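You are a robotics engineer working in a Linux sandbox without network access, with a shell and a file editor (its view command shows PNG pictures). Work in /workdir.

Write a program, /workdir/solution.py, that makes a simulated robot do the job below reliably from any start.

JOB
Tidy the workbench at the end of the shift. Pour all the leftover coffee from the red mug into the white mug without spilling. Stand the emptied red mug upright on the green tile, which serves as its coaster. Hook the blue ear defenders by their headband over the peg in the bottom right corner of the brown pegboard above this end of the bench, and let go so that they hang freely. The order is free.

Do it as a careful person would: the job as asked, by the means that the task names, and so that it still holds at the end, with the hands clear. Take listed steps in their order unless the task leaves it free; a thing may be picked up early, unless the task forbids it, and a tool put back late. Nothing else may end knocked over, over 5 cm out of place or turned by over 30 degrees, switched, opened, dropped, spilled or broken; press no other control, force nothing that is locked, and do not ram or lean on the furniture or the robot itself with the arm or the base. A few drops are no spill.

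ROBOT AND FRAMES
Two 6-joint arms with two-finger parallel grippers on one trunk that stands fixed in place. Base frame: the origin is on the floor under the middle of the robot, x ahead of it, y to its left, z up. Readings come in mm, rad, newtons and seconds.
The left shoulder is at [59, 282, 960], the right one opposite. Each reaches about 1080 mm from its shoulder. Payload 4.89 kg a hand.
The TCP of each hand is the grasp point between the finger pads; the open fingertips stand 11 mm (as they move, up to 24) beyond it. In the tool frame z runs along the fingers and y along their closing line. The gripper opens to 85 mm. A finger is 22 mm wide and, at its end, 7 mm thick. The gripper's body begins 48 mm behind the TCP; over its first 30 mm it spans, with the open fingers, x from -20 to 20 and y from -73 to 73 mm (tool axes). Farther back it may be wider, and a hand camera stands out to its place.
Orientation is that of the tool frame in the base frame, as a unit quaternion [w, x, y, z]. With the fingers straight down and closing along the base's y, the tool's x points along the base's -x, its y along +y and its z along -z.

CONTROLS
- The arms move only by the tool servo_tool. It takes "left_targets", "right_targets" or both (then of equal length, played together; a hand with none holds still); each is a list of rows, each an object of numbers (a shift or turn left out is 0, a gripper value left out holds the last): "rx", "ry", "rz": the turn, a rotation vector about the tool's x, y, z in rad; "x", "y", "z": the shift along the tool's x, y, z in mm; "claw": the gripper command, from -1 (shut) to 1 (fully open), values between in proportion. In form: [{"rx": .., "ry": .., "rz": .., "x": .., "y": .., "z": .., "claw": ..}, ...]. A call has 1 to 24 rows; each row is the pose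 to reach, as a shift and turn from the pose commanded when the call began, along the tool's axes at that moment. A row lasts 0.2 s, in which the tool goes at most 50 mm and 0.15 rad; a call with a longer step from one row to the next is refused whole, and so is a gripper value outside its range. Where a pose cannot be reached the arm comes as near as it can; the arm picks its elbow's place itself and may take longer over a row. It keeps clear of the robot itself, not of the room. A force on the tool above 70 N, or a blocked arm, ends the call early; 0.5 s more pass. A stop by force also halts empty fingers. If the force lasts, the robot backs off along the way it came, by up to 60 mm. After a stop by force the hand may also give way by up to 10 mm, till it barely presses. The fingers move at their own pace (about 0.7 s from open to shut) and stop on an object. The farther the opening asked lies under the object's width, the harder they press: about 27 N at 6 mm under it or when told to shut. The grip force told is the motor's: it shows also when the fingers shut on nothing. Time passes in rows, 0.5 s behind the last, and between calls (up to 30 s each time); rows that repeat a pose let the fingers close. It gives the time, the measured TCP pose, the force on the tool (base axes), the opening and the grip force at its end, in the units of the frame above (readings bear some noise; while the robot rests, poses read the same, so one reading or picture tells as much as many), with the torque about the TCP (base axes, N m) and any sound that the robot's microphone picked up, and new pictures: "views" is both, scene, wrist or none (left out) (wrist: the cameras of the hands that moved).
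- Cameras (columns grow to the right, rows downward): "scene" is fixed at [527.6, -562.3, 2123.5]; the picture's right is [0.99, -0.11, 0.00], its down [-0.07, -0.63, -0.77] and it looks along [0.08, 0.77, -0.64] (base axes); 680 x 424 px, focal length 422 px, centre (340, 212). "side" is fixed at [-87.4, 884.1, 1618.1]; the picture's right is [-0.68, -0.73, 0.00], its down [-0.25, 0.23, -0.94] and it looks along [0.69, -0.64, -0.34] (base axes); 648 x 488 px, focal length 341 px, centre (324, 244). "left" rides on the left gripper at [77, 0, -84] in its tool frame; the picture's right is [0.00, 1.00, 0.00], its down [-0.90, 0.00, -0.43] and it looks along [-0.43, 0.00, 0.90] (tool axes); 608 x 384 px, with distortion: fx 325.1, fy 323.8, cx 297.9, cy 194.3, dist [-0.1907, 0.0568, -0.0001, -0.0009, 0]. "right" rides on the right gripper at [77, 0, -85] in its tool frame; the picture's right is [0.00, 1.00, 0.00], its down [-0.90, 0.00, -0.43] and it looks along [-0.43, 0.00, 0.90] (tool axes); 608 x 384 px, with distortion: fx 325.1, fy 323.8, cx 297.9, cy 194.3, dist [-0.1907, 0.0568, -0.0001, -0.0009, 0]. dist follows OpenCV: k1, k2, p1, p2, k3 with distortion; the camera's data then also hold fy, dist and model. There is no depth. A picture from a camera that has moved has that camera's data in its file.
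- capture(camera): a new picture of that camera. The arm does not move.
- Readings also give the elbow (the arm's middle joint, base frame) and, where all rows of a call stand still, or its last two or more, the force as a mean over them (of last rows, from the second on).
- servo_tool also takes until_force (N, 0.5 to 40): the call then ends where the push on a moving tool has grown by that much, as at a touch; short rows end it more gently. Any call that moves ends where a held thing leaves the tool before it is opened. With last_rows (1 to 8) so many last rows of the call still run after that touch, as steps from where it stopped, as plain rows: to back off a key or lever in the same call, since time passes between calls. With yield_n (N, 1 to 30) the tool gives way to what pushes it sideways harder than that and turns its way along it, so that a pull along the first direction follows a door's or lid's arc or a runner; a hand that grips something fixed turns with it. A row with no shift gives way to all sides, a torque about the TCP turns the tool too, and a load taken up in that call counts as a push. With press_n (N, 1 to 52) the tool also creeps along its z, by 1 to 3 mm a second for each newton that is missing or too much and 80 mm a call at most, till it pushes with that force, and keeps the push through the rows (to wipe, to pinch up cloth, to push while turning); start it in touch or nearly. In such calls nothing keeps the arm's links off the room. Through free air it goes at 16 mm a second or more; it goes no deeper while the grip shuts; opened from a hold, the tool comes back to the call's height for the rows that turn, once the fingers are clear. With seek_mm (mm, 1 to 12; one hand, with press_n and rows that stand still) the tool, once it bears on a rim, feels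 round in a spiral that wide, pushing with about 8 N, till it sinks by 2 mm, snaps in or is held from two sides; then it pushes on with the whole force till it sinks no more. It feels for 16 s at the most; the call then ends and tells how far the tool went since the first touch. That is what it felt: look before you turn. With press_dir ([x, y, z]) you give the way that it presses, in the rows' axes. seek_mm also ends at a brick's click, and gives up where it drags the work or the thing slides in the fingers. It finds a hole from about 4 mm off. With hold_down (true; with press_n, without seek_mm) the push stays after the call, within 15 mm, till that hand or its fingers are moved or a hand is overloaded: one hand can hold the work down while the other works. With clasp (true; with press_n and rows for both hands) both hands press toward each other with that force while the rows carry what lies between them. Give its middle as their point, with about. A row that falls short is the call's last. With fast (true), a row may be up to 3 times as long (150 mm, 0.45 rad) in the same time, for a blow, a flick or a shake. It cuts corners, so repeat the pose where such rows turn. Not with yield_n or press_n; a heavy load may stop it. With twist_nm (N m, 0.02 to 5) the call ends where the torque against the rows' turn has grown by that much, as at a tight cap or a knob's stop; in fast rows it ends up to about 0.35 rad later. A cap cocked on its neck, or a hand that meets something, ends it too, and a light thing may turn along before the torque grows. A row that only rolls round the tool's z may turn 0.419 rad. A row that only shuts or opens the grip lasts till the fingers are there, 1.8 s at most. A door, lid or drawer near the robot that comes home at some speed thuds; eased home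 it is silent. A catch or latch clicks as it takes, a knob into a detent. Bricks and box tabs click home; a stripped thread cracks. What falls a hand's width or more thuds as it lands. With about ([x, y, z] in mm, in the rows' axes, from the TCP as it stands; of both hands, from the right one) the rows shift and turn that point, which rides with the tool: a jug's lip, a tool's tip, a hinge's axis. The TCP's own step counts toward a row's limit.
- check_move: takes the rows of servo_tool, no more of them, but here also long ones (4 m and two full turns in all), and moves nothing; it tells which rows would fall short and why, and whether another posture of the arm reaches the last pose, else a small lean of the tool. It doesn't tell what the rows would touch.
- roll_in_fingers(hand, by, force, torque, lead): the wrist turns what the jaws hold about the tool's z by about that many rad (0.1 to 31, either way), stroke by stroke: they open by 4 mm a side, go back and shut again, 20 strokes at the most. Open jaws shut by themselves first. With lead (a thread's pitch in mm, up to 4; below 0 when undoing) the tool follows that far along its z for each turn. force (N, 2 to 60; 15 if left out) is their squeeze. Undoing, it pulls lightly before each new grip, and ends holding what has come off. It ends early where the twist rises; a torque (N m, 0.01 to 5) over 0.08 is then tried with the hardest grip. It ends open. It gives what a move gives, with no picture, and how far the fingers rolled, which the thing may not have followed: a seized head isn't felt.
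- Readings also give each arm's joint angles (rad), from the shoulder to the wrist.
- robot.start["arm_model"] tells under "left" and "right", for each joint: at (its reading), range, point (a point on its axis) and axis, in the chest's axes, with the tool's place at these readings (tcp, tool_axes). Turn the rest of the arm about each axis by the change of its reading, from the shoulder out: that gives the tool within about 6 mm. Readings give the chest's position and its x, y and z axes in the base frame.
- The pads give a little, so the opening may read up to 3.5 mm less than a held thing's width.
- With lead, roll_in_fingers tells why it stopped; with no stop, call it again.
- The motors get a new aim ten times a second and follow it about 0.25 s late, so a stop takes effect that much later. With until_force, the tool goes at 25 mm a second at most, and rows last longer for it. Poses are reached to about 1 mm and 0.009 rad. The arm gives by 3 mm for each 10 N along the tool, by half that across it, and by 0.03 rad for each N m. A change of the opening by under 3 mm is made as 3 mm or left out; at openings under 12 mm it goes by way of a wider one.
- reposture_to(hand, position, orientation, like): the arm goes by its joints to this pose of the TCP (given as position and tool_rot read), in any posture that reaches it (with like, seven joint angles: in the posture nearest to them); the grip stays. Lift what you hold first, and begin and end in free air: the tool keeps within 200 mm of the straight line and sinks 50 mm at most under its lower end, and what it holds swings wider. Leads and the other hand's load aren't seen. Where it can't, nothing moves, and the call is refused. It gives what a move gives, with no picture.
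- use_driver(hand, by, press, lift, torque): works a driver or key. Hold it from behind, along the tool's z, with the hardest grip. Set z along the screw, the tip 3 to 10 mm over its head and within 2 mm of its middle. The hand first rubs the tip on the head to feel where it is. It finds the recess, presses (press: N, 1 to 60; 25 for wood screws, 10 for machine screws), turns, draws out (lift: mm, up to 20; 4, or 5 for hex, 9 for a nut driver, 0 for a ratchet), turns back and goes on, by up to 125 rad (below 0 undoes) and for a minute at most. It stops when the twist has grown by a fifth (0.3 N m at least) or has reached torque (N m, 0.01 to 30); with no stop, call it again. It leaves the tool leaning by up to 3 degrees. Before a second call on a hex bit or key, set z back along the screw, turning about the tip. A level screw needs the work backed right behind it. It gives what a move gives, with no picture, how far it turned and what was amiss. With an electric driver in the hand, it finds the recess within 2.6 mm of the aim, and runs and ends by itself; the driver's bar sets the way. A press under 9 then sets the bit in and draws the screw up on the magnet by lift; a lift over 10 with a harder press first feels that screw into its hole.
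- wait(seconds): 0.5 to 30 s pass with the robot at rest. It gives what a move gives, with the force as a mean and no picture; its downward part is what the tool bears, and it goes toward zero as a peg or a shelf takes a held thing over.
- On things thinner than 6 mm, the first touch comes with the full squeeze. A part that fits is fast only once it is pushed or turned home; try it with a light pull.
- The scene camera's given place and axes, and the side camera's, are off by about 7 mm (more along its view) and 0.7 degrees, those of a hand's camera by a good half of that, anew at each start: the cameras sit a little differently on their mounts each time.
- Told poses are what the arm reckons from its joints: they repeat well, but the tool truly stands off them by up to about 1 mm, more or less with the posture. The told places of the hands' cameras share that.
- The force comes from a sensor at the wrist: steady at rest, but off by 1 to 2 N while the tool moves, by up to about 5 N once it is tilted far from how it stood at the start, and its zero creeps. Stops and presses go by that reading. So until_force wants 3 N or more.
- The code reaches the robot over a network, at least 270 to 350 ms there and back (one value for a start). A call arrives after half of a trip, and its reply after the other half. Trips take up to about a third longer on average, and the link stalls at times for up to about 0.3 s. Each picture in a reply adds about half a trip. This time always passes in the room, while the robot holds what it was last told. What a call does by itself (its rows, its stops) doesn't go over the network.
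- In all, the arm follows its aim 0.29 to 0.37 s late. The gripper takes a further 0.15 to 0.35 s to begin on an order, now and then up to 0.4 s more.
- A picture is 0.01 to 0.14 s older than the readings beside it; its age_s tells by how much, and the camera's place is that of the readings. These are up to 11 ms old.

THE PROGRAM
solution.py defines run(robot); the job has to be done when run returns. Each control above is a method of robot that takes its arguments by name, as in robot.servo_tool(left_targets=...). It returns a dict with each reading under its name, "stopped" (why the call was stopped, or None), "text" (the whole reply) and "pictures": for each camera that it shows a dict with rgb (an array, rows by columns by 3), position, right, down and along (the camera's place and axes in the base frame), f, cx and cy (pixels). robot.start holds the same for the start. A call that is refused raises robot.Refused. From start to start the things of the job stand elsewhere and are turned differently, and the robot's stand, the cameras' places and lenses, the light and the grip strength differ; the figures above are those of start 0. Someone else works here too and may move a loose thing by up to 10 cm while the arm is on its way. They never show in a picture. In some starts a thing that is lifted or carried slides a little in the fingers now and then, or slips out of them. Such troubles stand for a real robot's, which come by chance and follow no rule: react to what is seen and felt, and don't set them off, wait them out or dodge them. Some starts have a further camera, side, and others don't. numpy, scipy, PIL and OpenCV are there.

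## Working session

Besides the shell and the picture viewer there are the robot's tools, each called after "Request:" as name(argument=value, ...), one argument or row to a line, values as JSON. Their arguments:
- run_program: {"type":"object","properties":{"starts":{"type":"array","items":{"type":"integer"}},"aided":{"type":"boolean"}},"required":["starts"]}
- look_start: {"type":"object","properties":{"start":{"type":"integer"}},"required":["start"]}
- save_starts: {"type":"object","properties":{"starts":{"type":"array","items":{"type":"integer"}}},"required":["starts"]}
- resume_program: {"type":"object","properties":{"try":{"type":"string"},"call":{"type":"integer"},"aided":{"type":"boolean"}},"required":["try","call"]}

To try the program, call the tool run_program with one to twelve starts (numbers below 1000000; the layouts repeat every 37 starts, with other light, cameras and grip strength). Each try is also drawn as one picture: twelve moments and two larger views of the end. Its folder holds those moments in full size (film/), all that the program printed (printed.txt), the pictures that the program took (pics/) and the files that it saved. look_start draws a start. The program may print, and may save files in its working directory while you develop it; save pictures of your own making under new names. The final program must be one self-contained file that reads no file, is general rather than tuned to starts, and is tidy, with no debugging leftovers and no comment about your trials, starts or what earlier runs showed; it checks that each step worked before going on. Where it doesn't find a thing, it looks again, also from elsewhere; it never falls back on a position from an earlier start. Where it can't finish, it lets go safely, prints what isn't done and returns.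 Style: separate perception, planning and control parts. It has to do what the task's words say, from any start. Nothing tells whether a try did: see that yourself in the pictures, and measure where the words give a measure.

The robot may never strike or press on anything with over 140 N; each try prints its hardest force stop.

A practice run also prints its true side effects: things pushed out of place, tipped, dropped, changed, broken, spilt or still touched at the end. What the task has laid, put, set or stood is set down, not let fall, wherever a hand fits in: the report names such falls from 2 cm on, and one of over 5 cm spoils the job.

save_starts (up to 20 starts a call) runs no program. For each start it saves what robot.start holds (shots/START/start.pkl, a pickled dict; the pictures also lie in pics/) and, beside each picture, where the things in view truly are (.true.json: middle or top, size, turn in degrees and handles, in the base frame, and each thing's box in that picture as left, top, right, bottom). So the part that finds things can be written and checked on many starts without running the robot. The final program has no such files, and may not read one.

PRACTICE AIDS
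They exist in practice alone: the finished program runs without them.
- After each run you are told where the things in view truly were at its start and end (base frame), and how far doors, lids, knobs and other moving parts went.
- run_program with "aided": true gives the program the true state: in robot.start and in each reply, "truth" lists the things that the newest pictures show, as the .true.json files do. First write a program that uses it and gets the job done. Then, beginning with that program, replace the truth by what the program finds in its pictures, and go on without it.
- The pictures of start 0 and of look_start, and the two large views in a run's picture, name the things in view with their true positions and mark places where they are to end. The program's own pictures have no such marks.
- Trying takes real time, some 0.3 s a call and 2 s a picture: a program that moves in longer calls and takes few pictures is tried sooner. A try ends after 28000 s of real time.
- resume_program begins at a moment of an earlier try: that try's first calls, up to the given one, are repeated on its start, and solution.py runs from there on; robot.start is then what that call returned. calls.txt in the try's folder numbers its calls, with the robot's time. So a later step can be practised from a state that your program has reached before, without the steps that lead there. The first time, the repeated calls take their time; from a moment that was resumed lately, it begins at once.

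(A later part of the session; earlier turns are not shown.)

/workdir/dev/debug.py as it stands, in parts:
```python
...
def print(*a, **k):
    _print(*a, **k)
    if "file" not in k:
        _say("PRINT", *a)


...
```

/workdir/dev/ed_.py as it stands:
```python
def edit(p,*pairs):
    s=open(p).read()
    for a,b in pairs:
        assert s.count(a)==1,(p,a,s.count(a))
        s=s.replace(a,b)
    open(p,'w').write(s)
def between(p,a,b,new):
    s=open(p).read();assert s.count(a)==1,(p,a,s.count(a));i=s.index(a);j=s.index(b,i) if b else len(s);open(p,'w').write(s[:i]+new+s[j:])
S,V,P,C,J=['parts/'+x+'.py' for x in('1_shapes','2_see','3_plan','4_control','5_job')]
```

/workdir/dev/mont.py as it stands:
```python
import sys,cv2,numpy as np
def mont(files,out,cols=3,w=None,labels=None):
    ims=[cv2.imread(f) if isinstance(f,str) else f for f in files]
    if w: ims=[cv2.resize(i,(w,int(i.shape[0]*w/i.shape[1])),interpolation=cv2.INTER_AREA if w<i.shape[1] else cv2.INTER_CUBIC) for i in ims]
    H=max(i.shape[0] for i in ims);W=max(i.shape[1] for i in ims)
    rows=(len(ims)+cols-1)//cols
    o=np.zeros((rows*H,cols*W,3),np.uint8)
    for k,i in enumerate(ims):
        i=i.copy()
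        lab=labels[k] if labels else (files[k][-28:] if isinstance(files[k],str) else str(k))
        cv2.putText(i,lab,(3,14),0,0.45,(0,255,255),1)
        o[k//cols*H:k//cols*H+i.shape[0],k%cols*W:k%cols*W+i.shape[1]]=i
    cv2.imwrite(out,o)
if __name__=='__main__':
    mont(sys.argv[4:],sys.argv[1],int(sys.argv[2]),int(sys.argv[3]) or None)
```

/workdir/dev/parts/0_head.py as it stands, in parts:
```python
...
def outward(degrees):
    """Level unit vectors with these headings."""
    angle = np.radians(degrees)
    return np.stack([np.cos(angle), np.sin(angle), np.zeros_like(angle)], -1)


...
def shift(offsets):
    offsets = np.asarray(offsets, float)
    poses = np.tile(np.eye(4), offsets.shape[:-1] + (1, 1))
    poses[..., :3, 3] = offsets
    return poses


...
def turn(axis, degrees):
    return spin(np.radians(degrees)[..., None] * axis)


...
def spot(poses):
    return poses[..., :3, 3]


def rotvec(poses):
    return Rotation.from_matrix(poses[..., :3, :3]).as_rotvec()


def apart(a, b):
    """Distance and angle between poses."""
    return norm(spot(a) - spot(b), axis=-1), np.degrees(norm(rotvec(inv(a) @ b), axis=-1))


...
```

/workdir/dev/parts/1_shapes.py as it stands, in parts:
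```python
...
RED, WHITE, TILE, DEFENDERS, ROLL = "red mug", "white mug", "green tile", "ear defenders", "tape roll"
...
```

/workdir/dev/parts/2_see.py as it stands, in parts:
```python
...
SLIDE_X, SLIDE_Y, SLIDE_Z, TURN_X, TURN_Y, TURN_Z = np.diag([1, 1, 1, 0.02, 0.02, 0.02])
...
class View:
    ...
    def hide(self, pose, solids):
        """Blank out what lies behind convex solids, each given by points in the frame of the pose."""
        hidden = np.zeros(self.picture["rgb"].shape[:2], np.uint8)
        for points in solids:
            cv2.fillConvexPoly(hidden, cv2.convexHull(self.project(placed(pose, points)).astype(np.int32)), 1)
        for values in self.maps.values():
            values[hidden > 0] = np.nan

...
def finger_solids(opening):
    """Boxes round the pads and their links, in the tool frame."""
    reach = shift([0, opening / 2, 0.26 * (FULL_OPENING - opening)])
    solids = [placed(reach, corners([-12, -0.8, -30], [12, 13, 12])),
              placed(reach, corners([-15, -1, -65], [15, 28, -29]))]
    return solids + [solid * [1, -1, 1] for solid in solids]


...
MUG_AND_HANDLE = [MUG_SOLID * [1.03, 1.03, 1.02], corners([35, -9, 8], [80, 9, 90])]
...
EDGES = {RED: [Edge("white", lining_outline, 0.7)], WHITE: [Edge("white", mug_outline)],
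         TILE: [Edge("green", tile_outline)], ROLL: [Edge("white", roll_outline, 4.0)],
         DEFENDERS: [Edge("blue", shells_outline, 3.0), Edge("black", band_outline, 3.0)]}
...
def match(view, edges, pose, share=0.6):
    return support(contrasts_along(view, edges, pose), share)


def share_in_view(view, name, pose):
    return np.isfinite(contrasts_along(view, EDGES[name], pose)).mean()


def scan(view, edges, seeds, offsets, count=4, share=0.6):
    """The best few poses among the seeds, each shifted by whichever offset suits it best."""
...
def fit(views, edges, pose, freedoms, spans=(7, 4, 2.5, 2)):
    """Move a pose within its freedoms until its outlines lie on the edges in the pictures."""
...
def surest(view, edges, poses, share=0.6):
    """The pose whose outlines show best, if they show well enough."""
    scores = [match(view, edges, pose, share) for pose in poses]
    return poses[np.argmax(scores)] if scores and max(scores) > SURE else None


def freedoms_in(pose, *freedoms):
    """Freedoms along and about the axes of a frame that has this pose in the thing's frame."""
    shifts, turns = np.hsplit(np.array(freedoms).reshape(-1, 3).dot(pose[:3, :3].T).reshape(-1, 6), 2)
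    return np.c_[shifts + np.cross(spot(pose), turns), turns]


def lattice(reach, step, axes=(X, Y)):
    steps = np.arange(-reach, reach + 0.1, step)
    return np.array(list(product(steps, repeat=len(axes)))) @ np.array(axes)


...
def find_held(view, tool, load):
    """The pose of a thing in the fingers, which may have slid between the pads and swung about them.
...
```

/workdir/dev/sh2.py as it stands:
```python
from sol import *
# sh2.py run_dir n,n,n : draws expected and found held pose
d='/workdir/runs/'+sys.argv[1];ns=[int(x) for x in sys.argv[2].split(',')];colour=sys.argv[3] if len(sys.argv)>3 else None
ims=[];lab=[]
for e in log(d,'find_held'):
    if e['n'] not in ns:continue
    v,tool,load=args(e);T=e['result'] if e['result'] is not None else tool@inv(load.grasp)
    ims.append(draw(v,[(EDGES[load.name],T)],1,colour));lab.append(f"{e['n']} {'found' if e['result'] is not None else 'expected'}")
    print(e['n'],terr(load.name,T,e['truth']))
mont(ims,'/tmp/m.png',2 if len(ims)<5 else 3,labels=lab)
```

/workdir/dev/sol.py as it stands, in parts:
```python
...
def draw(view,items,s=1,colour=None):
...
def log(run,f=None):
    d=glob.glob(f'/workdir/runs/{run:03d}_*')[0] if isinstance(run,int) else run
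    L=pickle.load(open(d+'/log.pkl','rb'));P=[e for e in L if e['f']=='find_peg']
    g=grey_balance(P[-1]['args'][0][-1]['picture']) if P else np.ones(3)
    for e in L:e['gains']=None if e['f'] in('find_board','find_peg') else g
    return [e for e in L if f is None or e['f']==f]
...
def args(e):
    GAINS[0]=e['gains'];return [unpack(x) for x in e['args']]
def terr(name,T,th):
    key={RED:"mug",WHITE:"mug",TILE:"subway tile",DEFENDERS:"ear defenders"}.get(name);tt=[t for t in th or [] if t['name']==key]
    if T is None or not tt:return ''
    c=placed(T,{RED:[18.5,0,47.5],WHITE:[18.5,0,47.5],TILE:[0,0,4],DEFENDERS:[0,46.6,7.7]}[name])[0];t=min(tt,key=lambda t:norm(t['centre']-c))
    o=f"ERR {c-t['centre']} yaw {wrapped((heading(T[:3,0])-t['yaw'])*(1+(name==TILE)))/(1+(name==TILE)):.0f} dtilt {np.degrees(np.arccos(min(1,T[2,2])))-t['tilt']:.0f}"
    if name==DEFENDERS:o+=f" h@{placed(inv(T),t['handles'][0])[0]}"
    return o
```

View /tmp/m.png

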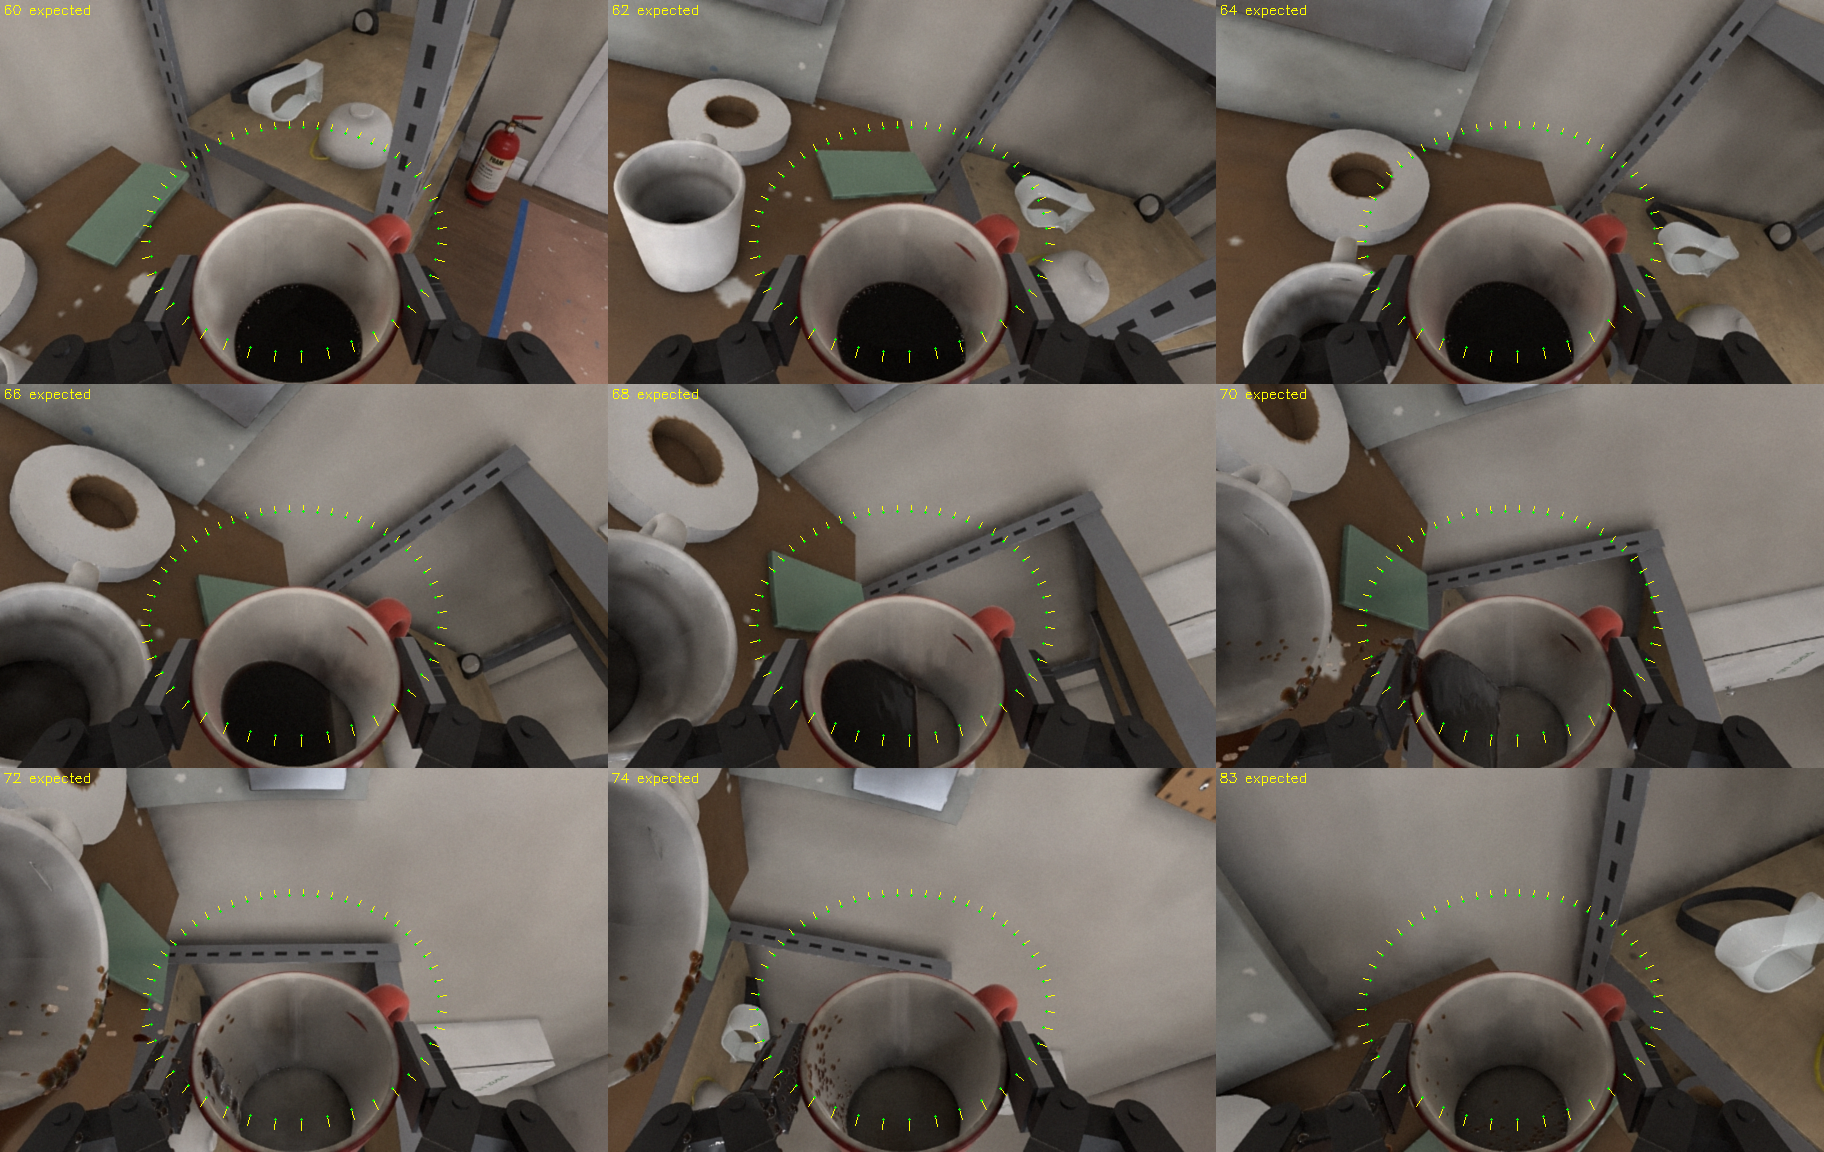

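```bash
cd /workdir/runs; for d in 008_start0 009_start0 010_start0 010_start1 010_start17 010_start5 011_* 01[2-7]_*; do echo "$d: $(grep -h 'find_held red' $d/printed.txt | python3 -c "
import sys,re
o=[]
for l in sys.stdin:
    m=re.search(r'\[(\d+)s.* d \[(.*?)\]',l);v=[float(x) for x in m.group(2).split()];o.append('%s:%.0f'%(m.group(1),sum(x*x for x in v)**.5))
print(' '.join(o))")"; done; tail -50 018_start0/calls.txt | cut -c1-200 | head -30; cd ../dev; python3 sh2.py 018_start5 77,79,81,83,85,87,89,91,100
```

```text
008_start0: 
009_start0: 340:14 347:11 356:4 362:1 368:26 380:9 389:23 397:10 400:5 403:17 406:27 410:26 413:29 416:2 418:2 422:10 425:4 440:23 476:4 485:5 493:3
010_start0: 141:1 148:6 153:5 158:0 164:0 170:0 176:1 181:0 200:4 208:0
010_start1: 139:9 145:0 149:0 155:5 161:2 167:1 173:1 179:1 199:3 206:0
010_start17: 164:3 171:0 176:1 181:1 187:0 193:6 201:4 207:8 227:0 234:0
010_start5: 
011_start15: 266:1 273:0 279:3 284:0 290:1 296:0 302:0 307:0 327:1 331:0 335:0 344:7
011_start19: 149:2 160:2 166:8 172:0 178:0 183:0 189:0 195:0 217:10 222:0 226:6 231:0 235:0 247:8 281:2 287:1 291:0 295:0 303:0
011_start2: 160:17
011_start23: 146:0 156:0 161:0 166:0 172:0 177:0 183:0 189:0 207:0 215:0
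011_start25: 261:2 265:0 270:0 275:0 281:0 286:0 292:0 298:0 317:0 325:0
011_start29: 286:2 296:0 301:0 306:2 312:0 318:1 324:0 329:0 349:0 356:0
011_start3: 283:1 292:7 297:0 302:0 308:0 314:0 319:0 325:13 354:12 358:0 364:0 370:0 375:0 381:0 387:15 407:8 415:5 499:6 505:0 513:2
011_start34: 
011_start4: 
011_start5: 
011_start6: 173:1 178:4 183:0 188:0 194:0 200:0 206:0 212:1 233:3 241:7
011_start8: 172:2 177:0 182:0 188:0 194:0 200:0 206:2 212:0 231:10 239:0
012_start2: 
013_start2: 
014_start2: 
015_start2: 
016_start2: 
017_start2: 
40 100.8 s servo_tool
41 101.1 s capture
42 103.0 s servo_tool
43 107.4 s servo_tool
44 111.6 s servo_tool
45 111.9 s capture
46 115.5 s servo_tool
47 115.8 s capture
48 122.1 s servo_tool
49 124.2 s reposture_to
50 129.0 s servo_tool
51 129.3 s capture
52 130.8 s servo_tool
53 134.7 s servo_tool
54 135.1 s capture
55 137.6 s servo_tool
56 138.0 s capture
57 142.1 s servo_tool
58 144.5 s servo_tool
59 149.1 s servo_tool
60 149.4 s capture
61 155.6 s servo_tool
62 155.9 s capture
63 159.7 s servo_tool
64 160.1 s capture
65 163.6 s servo_tool
66 163.9 s capture
67 169.6 s servo_tool
68 169.9 s capture
69 175.3 s servo_tool
77 ERR [-0.6  0.1  1.7] yaw 1 dtilt 0
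79 ERR [0.2 1.4 1.3] yaw 0 dtilt 0
81 ERR [-0.3  1.   0.9] yaw 1 dtilt -0
83 ERR [-0.4  1.6  0.7] yaw 0 dtilt -0
85 ERR [0.3 1.7 0.6] yaw 0 dtilt 1
87 ERR [ 0.3  1.4 -0.2] yaw -0 dtilt 1
89 ERR [-0.1  1.2 -0.9] yaw -0 dtilt 0
91 ERR [ 0.2  0.5 -1.2] yaw -0 dtilt -0
100 ERR [-0.1  0.3  1.5] yaw 1 dtilt 0
```

View /tmp/m.png

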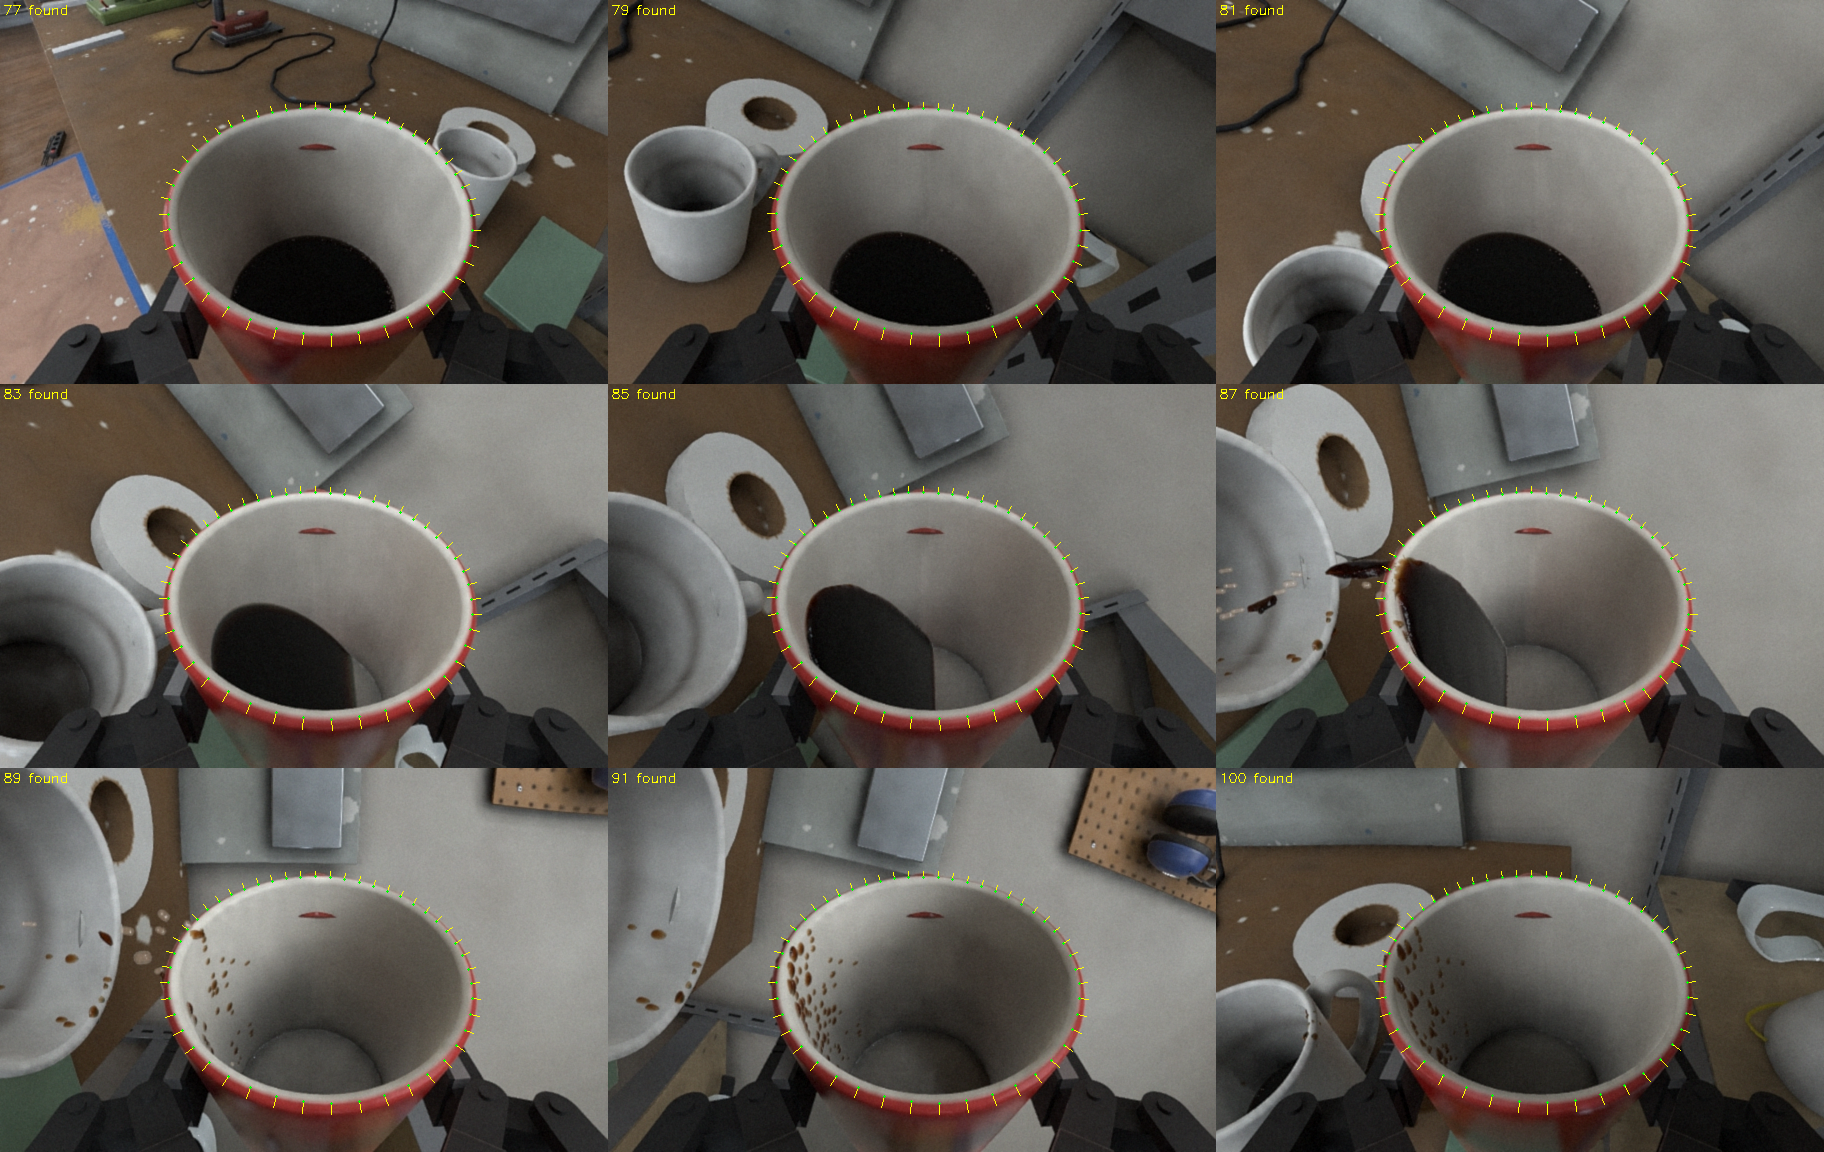

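```bash
cd /workdir/dev; cat > fh.py <<'EOF'
from sol import *
def find_held2(view, tool, load, turns, doubt):
    edges, expected = EDGES[load.name], tool @ inv(load.grasp)
    swung = tool @ turn(Y, np.arange(-20, 21, 5)) @ inv(load.grasp)
    seeds = [expected] + scan(view, edges, swung, lattice(54, 3, tool[:3, [0, 2]].T), 9, 0.5)
    freedoms = freedoms_in(load.grasp, SLIDE_X, SLIDE_Y, SLIDE_Z, *turns)
    fits = [fit([view], edges, seed, freedoms, (5, 3, 2, 1.5, 1.2, 1.2)) for seed in seeds]
    scores = [match(view, edges, pose, 0.5) - doubt * apart(pose, expected)[1] for pose in fits]
    return surest(view, edges, [fits[np.argmax(scores)]], 0.5)
for d in sys.argv[1:]:
  for e in log('/workdir/runs/'+d,'find_held'):
    v,tool,load=args(e)
    if load.name!=RED:continue
    o=[]
    for turns,doubt in(([],0.015),([TURN_Y],0.005),([TURN_Y/8],0.005)):
        t=time.time();r=find_held2(v,tool,load,turns,doubt)
        o.append('None' if r is None else f"{match(v,EDGES[RED],r):.2f} {terr(RED,r,e['truth'])} sw{np.degrees(rotvec(inv(tool)@r@load.grasp))[1]:.0f}")
    print(d,e['n'],' | '.join(o),f'{time.time()-t:.2f}')
EOF
OMP_NUM_THREADS=1 python3 fh.py 018_start0 018_start5 011_start8 011_start6
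```

```text
018_start0 60 1.00 ERR [-0.2  0.6  2.1] yaw 1 dtilt -1 sw0 | 1.00 ERR [ 0.4 -0.2  2. ] yaw 1 dtilt 0 sw1 | 1.00 ERR [-0.   0.4  2.1] yaw 1 dtilt -1 sw0 0.10
018_start0 62 0.99 ERR [0.1 0.3 1.9] yaw 1 dtilt -0 sw0 | 0.98 ERR [1.1 0.1 1.9] yaw 1 dtilt -0 sw1 | 0.99 ERR [0.5 0.2 1.9] yaw 1 dtilt -0 sw0 0.09
018_start0 64 0.99 ERR [0.2 0.2 1.3] yaw 1 dtilt 0 sw0 | 0.98 ERR [ 1.2 -0.1  1.1] yaw 2 dtilt 0 sw1 | 0.99 ERR [0.6 0.1 1.2] yaw 2 dtilt 0 sw1 0.08
018_start0 66 1.00 ERR [-0.2  1.3  1.1] yaw 1 dtilt -0 sw-0 | 1.00 ERR [0.1 1.2 1.1] yaw 1 dtilt -0 sw0 | 1.00 ERR [0.  1.2 1.1] yaw 1 dtilt -0 sw0 0.09
018_start0 68 0.99 ERR [0.4 0.7 2.4] yaw 1 dtilt 1 sw0 | 0.98 ERR [1.  0.5 2.5] yaw 2 dtilt 1 sw1 | 0.99 ERR [0.5 0.6 2.4] yaw 1 dtilt 1 sw0 0.08
018_start0 70 0.83 ERR [-0.7  1.9  1.6] yaw 0 dtilt 2 sw0 | 0.87 ERR [-0.5  1.7  1.6] yaw 0 dtilt 2 sw0 | 0.92 ERR [-3.1  2.3  1.6] yaw -4 dtilt 2 sw-4 0.09
018_start0 72 1.00 ERR [0.4 1.8 1.8] yaw -0 dtilt 1 sw-0 | 1.00 ERR [0.9 1.7 1.8] yaw 1 dtilt 1 sw1 | 1.00 ERR [0.6 1.7 1.8] yaw -0 dtilt 1 sw0 0.09
018_start0 74 0.93 ERR [0.4 1.9 0.7] yaw -1 dtilt 1 sw-0 | 0.91 ERR [1.1 1.8 0.8] yaw -0 dtilt 1 sw1 | 0.92 ERR [0.6 1.9 0.7] yaw -1 dtilt 1 sw0 0.10
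018_start0 80 0.99 ERR [-1.1 -0.7  0.8] yaw 2 dtilt -2 sw0 | 0.98 ERR [-0.9 -0.9  0.8] yaw 2 dtilt -2 sw1 | 0.99 ERR [-1.  -0.7  0.8] yaw 2 dtilt -2 sw0 0.11
018_start0 83 0.98 ERR [-0.6 -0.8  1.3] yaw 1 dtilt -3 sw0 | 0.98 ERR [ 0.  -1.3  1.1] yaw 1 dtilt -2 sw1 | 0.98 ERR [-0.4 -1.   1.2] yaw 1 dtilt -3 sw0 0.10
018_start5 77 1.00 ERR [-0.6  0.1  1.7] yaw 1 dtilt 0 sw0 | 1.00 ERR [-0.4  0.1  1.7] yaw 1 dtilt 0 sw0 | 1.00 ERR [-0.4  0.1  1.7] yaw 1 dtilt 0 sw0 0.10
018_start5 79 0.92 ERR [0.2 1.4 1.3] yaw 0 dtilt 0 sw0 | 0.93 ERR [0.4 1.3 1.3] yaw 1 dtilt 0 sw0 | 0.93 ERR [0.4 1.4 1.3] yaw 1 dtilt 0 sw0 0.10
018_start5 81 0.91 ERR [-0.3  1.   0.9] yaw 1 dtilt -0 sw0 | 0.91 ERR [-0.1  0.9  1. ] yaw 1 dtilt -0 sw0 | 0.91 ERR [-0.2  0.9  1. ] yaw 1 dtilt -0 sw0 0.09
018_start5 83 0.91 ERR [-0.4  1.6  0.7] yaw 0 dtilt -0 sw0 | 0.91 ERR [-0.   1.5  0.8] yaw 1 dtilt -0 sw0 | 0.91 ERR [-0.2  1.6  0.8] yaw 0 dtilt -0 sw0 0.09
018_start5 85 0.89 ERR [0.3 1.7 0.6] yaw 0 dtilt 1 sw-0 | 0.90 ERR [0.6 1.6 0.6] yaw 0 dtilt 1 sw0 | 0.90 ERR [0.5 1.6 0.6] yaw 0 dtilt 1 sw0 0.10
018_start5 87 0.94 ERR [ 0.3  1.4 -0.2] yaw -0 dtilt 1 sw0 | 0.94 ERR [ 0.5  1.3 -0.2] yaw 0 dtilt 1 sw0 | 0.94 ERR [ 0.5  1.4 -0.2] yaw 0 dtilt 1 sw0 0.09
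018_start5 89 0.86 ERR [-0.1  1.2 -0.9] yaw -0 dtilt 0 sw0 | 0.85 ERR [ 0.1  1.2 -0.9] yaw -0 dtilt 0 sw0 | 0.85 ERR [ 0.   1.2 -0.9] yaw -0 dtilt 0 sw0 0.10
018_start5 91 0.79 ERR [ 0.2  0.5 -1.2] yaw -0 dtilt -0 sw-0 | 0.79 ERR [ 0.1  0.5 -1.2] yaw -0 dtilt -0 sw-0 | 0.79 ERR [ 0.2  0.5 -1.2] yaw -0 dtilt -0 sw0 0.10
018_start5 97 0.98 ERR [-1. -1.  1.] yaw 1 dtilt -0 sw-0 | 0.98 ERR [-0.6 -1.1  1. ] yaw 1 dtilt -0 sw0 | 0.98 ERR [-0.8 -1.1  1. ] yaw 1 dtilt -0 sw0 0.10
018_start5 100 0.87 ERR [-0.1  0.3  1.5] yaw 1 dtilt 0 sw-0 | 0.88 ERR [0.2 0.  1.6] yaw 1 dtilt 0 sw0 | 0.88 ERR [0.1 0.2 1.5] yaw 1 dtilt 0 sw0 0.09
011_start8 72 1.00 ERR [0.1 0.4 0.5] yaw 1 dtilt 0 sw-0 | 1.00 ERR [-0.1  0.8  0.4] yaw 1 dtilt 1 sw-1 | 1.00 ERR [0.1 0.4 0.5] yaw 1 dtilt 0 sw0 0.10
011_start8 74 1.00 ERR [ 0.2  0.3 -0.1] yaw 0 dtilt -0 sw-0 | 1.00 ERR [ 0.2  0.3 -0.1] yaw 0 dtilt -0 sw-0 | 1.00 ERR [ 0.2  0.3 -0.1] yaw 0 dtilt -0 sw0 0.09
011_start8 76 1.00 ERR [0.2 1.  0.7] yaw 0 dtilt 0 sw-0 | 1.00 ERR [0.3 0.9 0.8] yaw 0 dtilt 0 sw0 | 1.00 ERR [0.2 1.  0.7] yaw 0 dtilt 0 sw0 0.09
011_start8 78 1.00 ERR [-0.  -0.1  0.8] yaw 0 dtilt -0 sw-0 | 1.00 ERR [ 0.1 -0.4  0.7] yaw 0 dtilt -1 sw1 | 1.00 ERR [-0.  -0.1  0.8] yaw 0 dtilt -0 sw0 0.10
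011_start8 80 0.99 ERR [ 0.8 -0.6  0.1] yaw 0 dtilt -0 sw-0 | 1.00 ERR [ 1.  -0.8 -0.2] yaw -0 dtilt -1 sw1 | 0.99 ERR [ 0.8 -0.6  0.1] yaw 0 dtilt -0 sw0 0.09
011_start8 82 0.98 ERR [ 0.4 -0.9  0.3] yaw -0 dtilt -0 sw-0 | 0.98 ERR [ 0.4 -1.   0.1] yaw -0 dtilt -1 sw0 | 0.98 ERR [ 0.4 -0.9  0.3] yaw -0 dtilt -0 sw0 0.08
011_start8 84 0.85 ERR [-0.6 -0.9  1.1] yaw 3 dtilt 3 sw-0 | 0.95 ERR [ 0.5 -3.1 -4.1] yaw -7 dtilt -7 sw10 | 0.95 ERR [ 0.5 -3.1 -4. ] yaw -7 dtilt -7 sw10 0.10
011_start8 86 0.78 ERR [-0.7 -1.4  0.8] yaw 5 dtilt 3 sw-0 | 0.82 ERR [-0.7 -1.4 -0.6] yaw 2 dtilt 1 sw3 | 0.81 ERR [-0.6 -1.6 -1.9] yaw -0 dtilt -2 sw5 0.10
011_start8 92 0.90 ERR [-0.8 -1.   0.5] yaw -6 dtilt 1 sw-0 | 0.94 ERR [-0.2 -3.4  0.7] yaw -7 dtilt -4 sw4 | 0.94 ERR [-0.1 -3.7  0.8] yaw -7 dtilt -4 sw5 0.10
011_start8 95 0.97 ERR [-0.7 -0.1 -0. ] yaw -7 dtilt -1 sw0 | 0.99 ERR [-0.3 -2.2  0.7] yaw -7 dtilt 3 sw4 | 1.00 ERR [-0.2 -2.7  0.9] yaw -7 dtilt 4 sw5 0.12
011_start6 71 0.97 ERR [-0.9  0.7  0.9] yaw 1 dtilt 0 sw0 | 0.97 ERR [-0.7  0.5  0.8] yaw 1 dtilt 0 sw-0 | 0.97 ERR [-0.9  0.7  0.9] yaw 1 dtilt 0 sw-0 0.10
011_start6 73 1.00 ERR [0.1 2.4 1.8] yaw 1 dtilt -2 sw0 | 1.00 ERR [0.1 2.4 1.8] yaw 1 dtilt -2 sw0 | 1.00 ERR [0.1 2.3 1.8] yaw 1 dtilt -2 sw-0 0.11
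011_start6 75 1.00 ERR [-0.3  2.2  1.9] yaw 1 dtilt -2 sw-0 | 1.00 ERR [-0.4  2.   1.8] yaw 1 dtilt -2 sw-0 | 1.00 ERR [-0.3  2.2  1.8] yaw 1 dtilt -2 sw-0 0.10
011_start6 77 1.00 ERR [ 0.   2.1 -0.5] yaw -0 dtilt -2 sw-0 | 1.00 ERR [ 0.2  2.8 -0.8] yaw -1 dtilt -3 sw1 | 1.00 ERR [ 0.   2.1 -0.5] yaw -0 dtilt -2 sw-0 0.09
011_start6 79 1.00 ERR [-0.   1.9 -0.8] yaw -0 dtilt -2 sw0 | 1.00 ERR [-0.   1.9 -0.8] yaw -0 dtilt -2 sw-0 | 1.00 ERR [-0.   1.9 -0.8] yaw -0 dtilt -2 sw-0 0.09
011_start6 81 0.99 ERR [ 0.2  2.4 -1.5] yaw -1 dtilt -1 sw0 | 0.99 ERR [ 0.2  2.6 -1.7] yaw -1 dtilt -2 sw1 | 0.99 ERR [ 0.1  2.4 -1.4] yaw -1 dtilt -1 sw-0 0.09
011_start6 83 0.98 ERR [-0.9  1.2 -1.1] yaw -1 dtilt -2 sw-0 | 0.98 ERR [-0.9  1.3 -1.3] yaw -2 dtilt -3 sw0 | 0.98 ERR [-0.9  1.2 -1.1] yaw -1 dtilt -2 sw-0 0.09
011_start6 85 0.96 ERR [-1.3  0.5  1.1] yaw 1 dtilt 2 sw0 | 0.98 ERR [-1.2  0.6  0.2] yaw 0 dtilt 1 sw1 | 0.96 ERR [-1.3  0.5  1.1] yaw 1 dtilt 2 sw-0 0.10
011_start6 91 1.00 ERR [1.1 1.6 1.3] yaw 0 dtilt 0 sw-0 | 1.00 ERR [1.4 1.7 1.4] yaw 0 dtilt 1 sw1 | 1.00 ERR [1.1 1.6 1.2] yaw 0 dtilt 0 sw-0 0.09
011_start6 94 1.00 ERR [2.2 1.4 2.2] yaw 1 dtilt -3 sw-0 | 1.00 ERR [2.1 1.4 2.2] yaw 1 dtilt -3 sw-0 | 1.00 ERR [2.1 1.4 2.2] yaw 1 dtilt -3 sw-0 0.09
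```

```bash
cd /workdir/dev; cat > /tmp/e.py <<'EOF'
import sys; sys.path.insert(0,'/workdir/dev')
from ed_ import *
between(V,'def find_held(','def find_hanging','''def find_held(view, tool, load):
    """The pose of a thing in the fingers, which may have slid between the pads and swung about them."""
    edges, expected = EDGES[load.name], tool @ inv(load.grasp)
    swung = tool @ turn(Y, np.arange(-20, 21, 5)) @ inv(load.grasp)
    seeds = [expected] + [seed for reach in (21, 54)
                          for seed in scan(view, edges, swung, lattice(reach, 3, tool[:3, [0, 2]].T), 6, 0.5)]
    rocking = [] if load.name == RED else [TURN_X / 8, TURN_Z / 8]
    freedoms = freedoms_in(load.grasp, SLIDE_X, SLIDE_Y, SLIDE_Z, TURN_Y, *rocking)
    fits = [fit([view], edges, seed, freedoms, (5, 3, 2, 1.5, 1.2, 1.2)) for seed in seeds]
    scores = [match(view, edges, pose, 0.5) - 0.005 * apart(pose, expected)[1] for pose in fits]
    return surest(view, edges, [fits[np.argmax(scores)]], 0.5)


''')
EOF
python3 /tmp/e.py; cat > aim.py <<'EOF'
from sol import *
ims=[];lab=[]
for d in sys.argv[1:]:
  white=None
  for e in log('/workdir/runs/'+d):
    if e['f']=='find' and e['args'][1]==WHITE and e['result'] is not None: white=e['result']
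    if e['f']!='find_held':continue
    v,tool,load=args(e)
    if load.name!=RED:continue
    r=find_held(v,tool,load)
    if r is None:continue
    tilt=np.degrees(np.arccos(r[2,2]))
    if norm((spot(r)-spot(white))[:2])>125 or not 15<tilt<65:continue
    v.hide(tool,finger_solids(77));v.hide(r,MUG_AND_HANDLE)
    o=[]
    for share in(0.25,):
        c=[fit([v],EDGES[WHITE],s,[SLIDE_X,SLIDE_Y]) for s in [white]+scan(v,EDGES[WHITE],[white],lattice(30,3),1,share)]
        o.append(' '.join(f"{match(v,EDGES[WHITE],p,share):.2f} {spot(p)[:2]-spot(white)[:2]}" for p in c))
        o.append('off %.2f'%max(match(v,EDGES[WHITE],fit([v],EDGES[WHITE],shift(25*outward(a))@white,[SLIDE_X,SLIDE_Y]),share) for a in range(0,360,30)))
    print(d,e['n'],f'tilt {tilt:.0f} share {share_in_view(v,WHITE,white):.2f} m {match(v,EDGES[WHITE],white,.25):.2f}',' | '.join(o))
    ims.append(draw(v,[(EDGES[WHITE],white)]));lab.append(f"{d} {e['n']}")
mont(ims[:12],'/tmp/m.png',3,labels=lab[:12])
EOF
OMP_NUM_THREADS=1 python3 aim.py 018_start0 018_start5
```

```text
018_start0 64 tilt 25 share 0.36 m 0.95 0.97 [-0.7 -0.2] 0.97 [-0.7 -0.2] | off 0.20
018_start0 80 tilt 25 share 0.00 m 0.00 0.00 [0. 0.] | off 0.00
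018_start5 81 tilt 25 share 0.39 m 0.90 0.90 [-0.  0.] 0.90 [-0.  0.] | off 0.29
018_start5 83 tilt 45 share 0.27 m 0.83 0.86 [-0.6  1.4] 0.86 [-0.6  1.4] | off 0.20
018_start5 85 tilt 61 share 0.41 m 0.68 0.70 [-0.2  0.8] 0.70 [-0.2  0.8] | off 0.24
```

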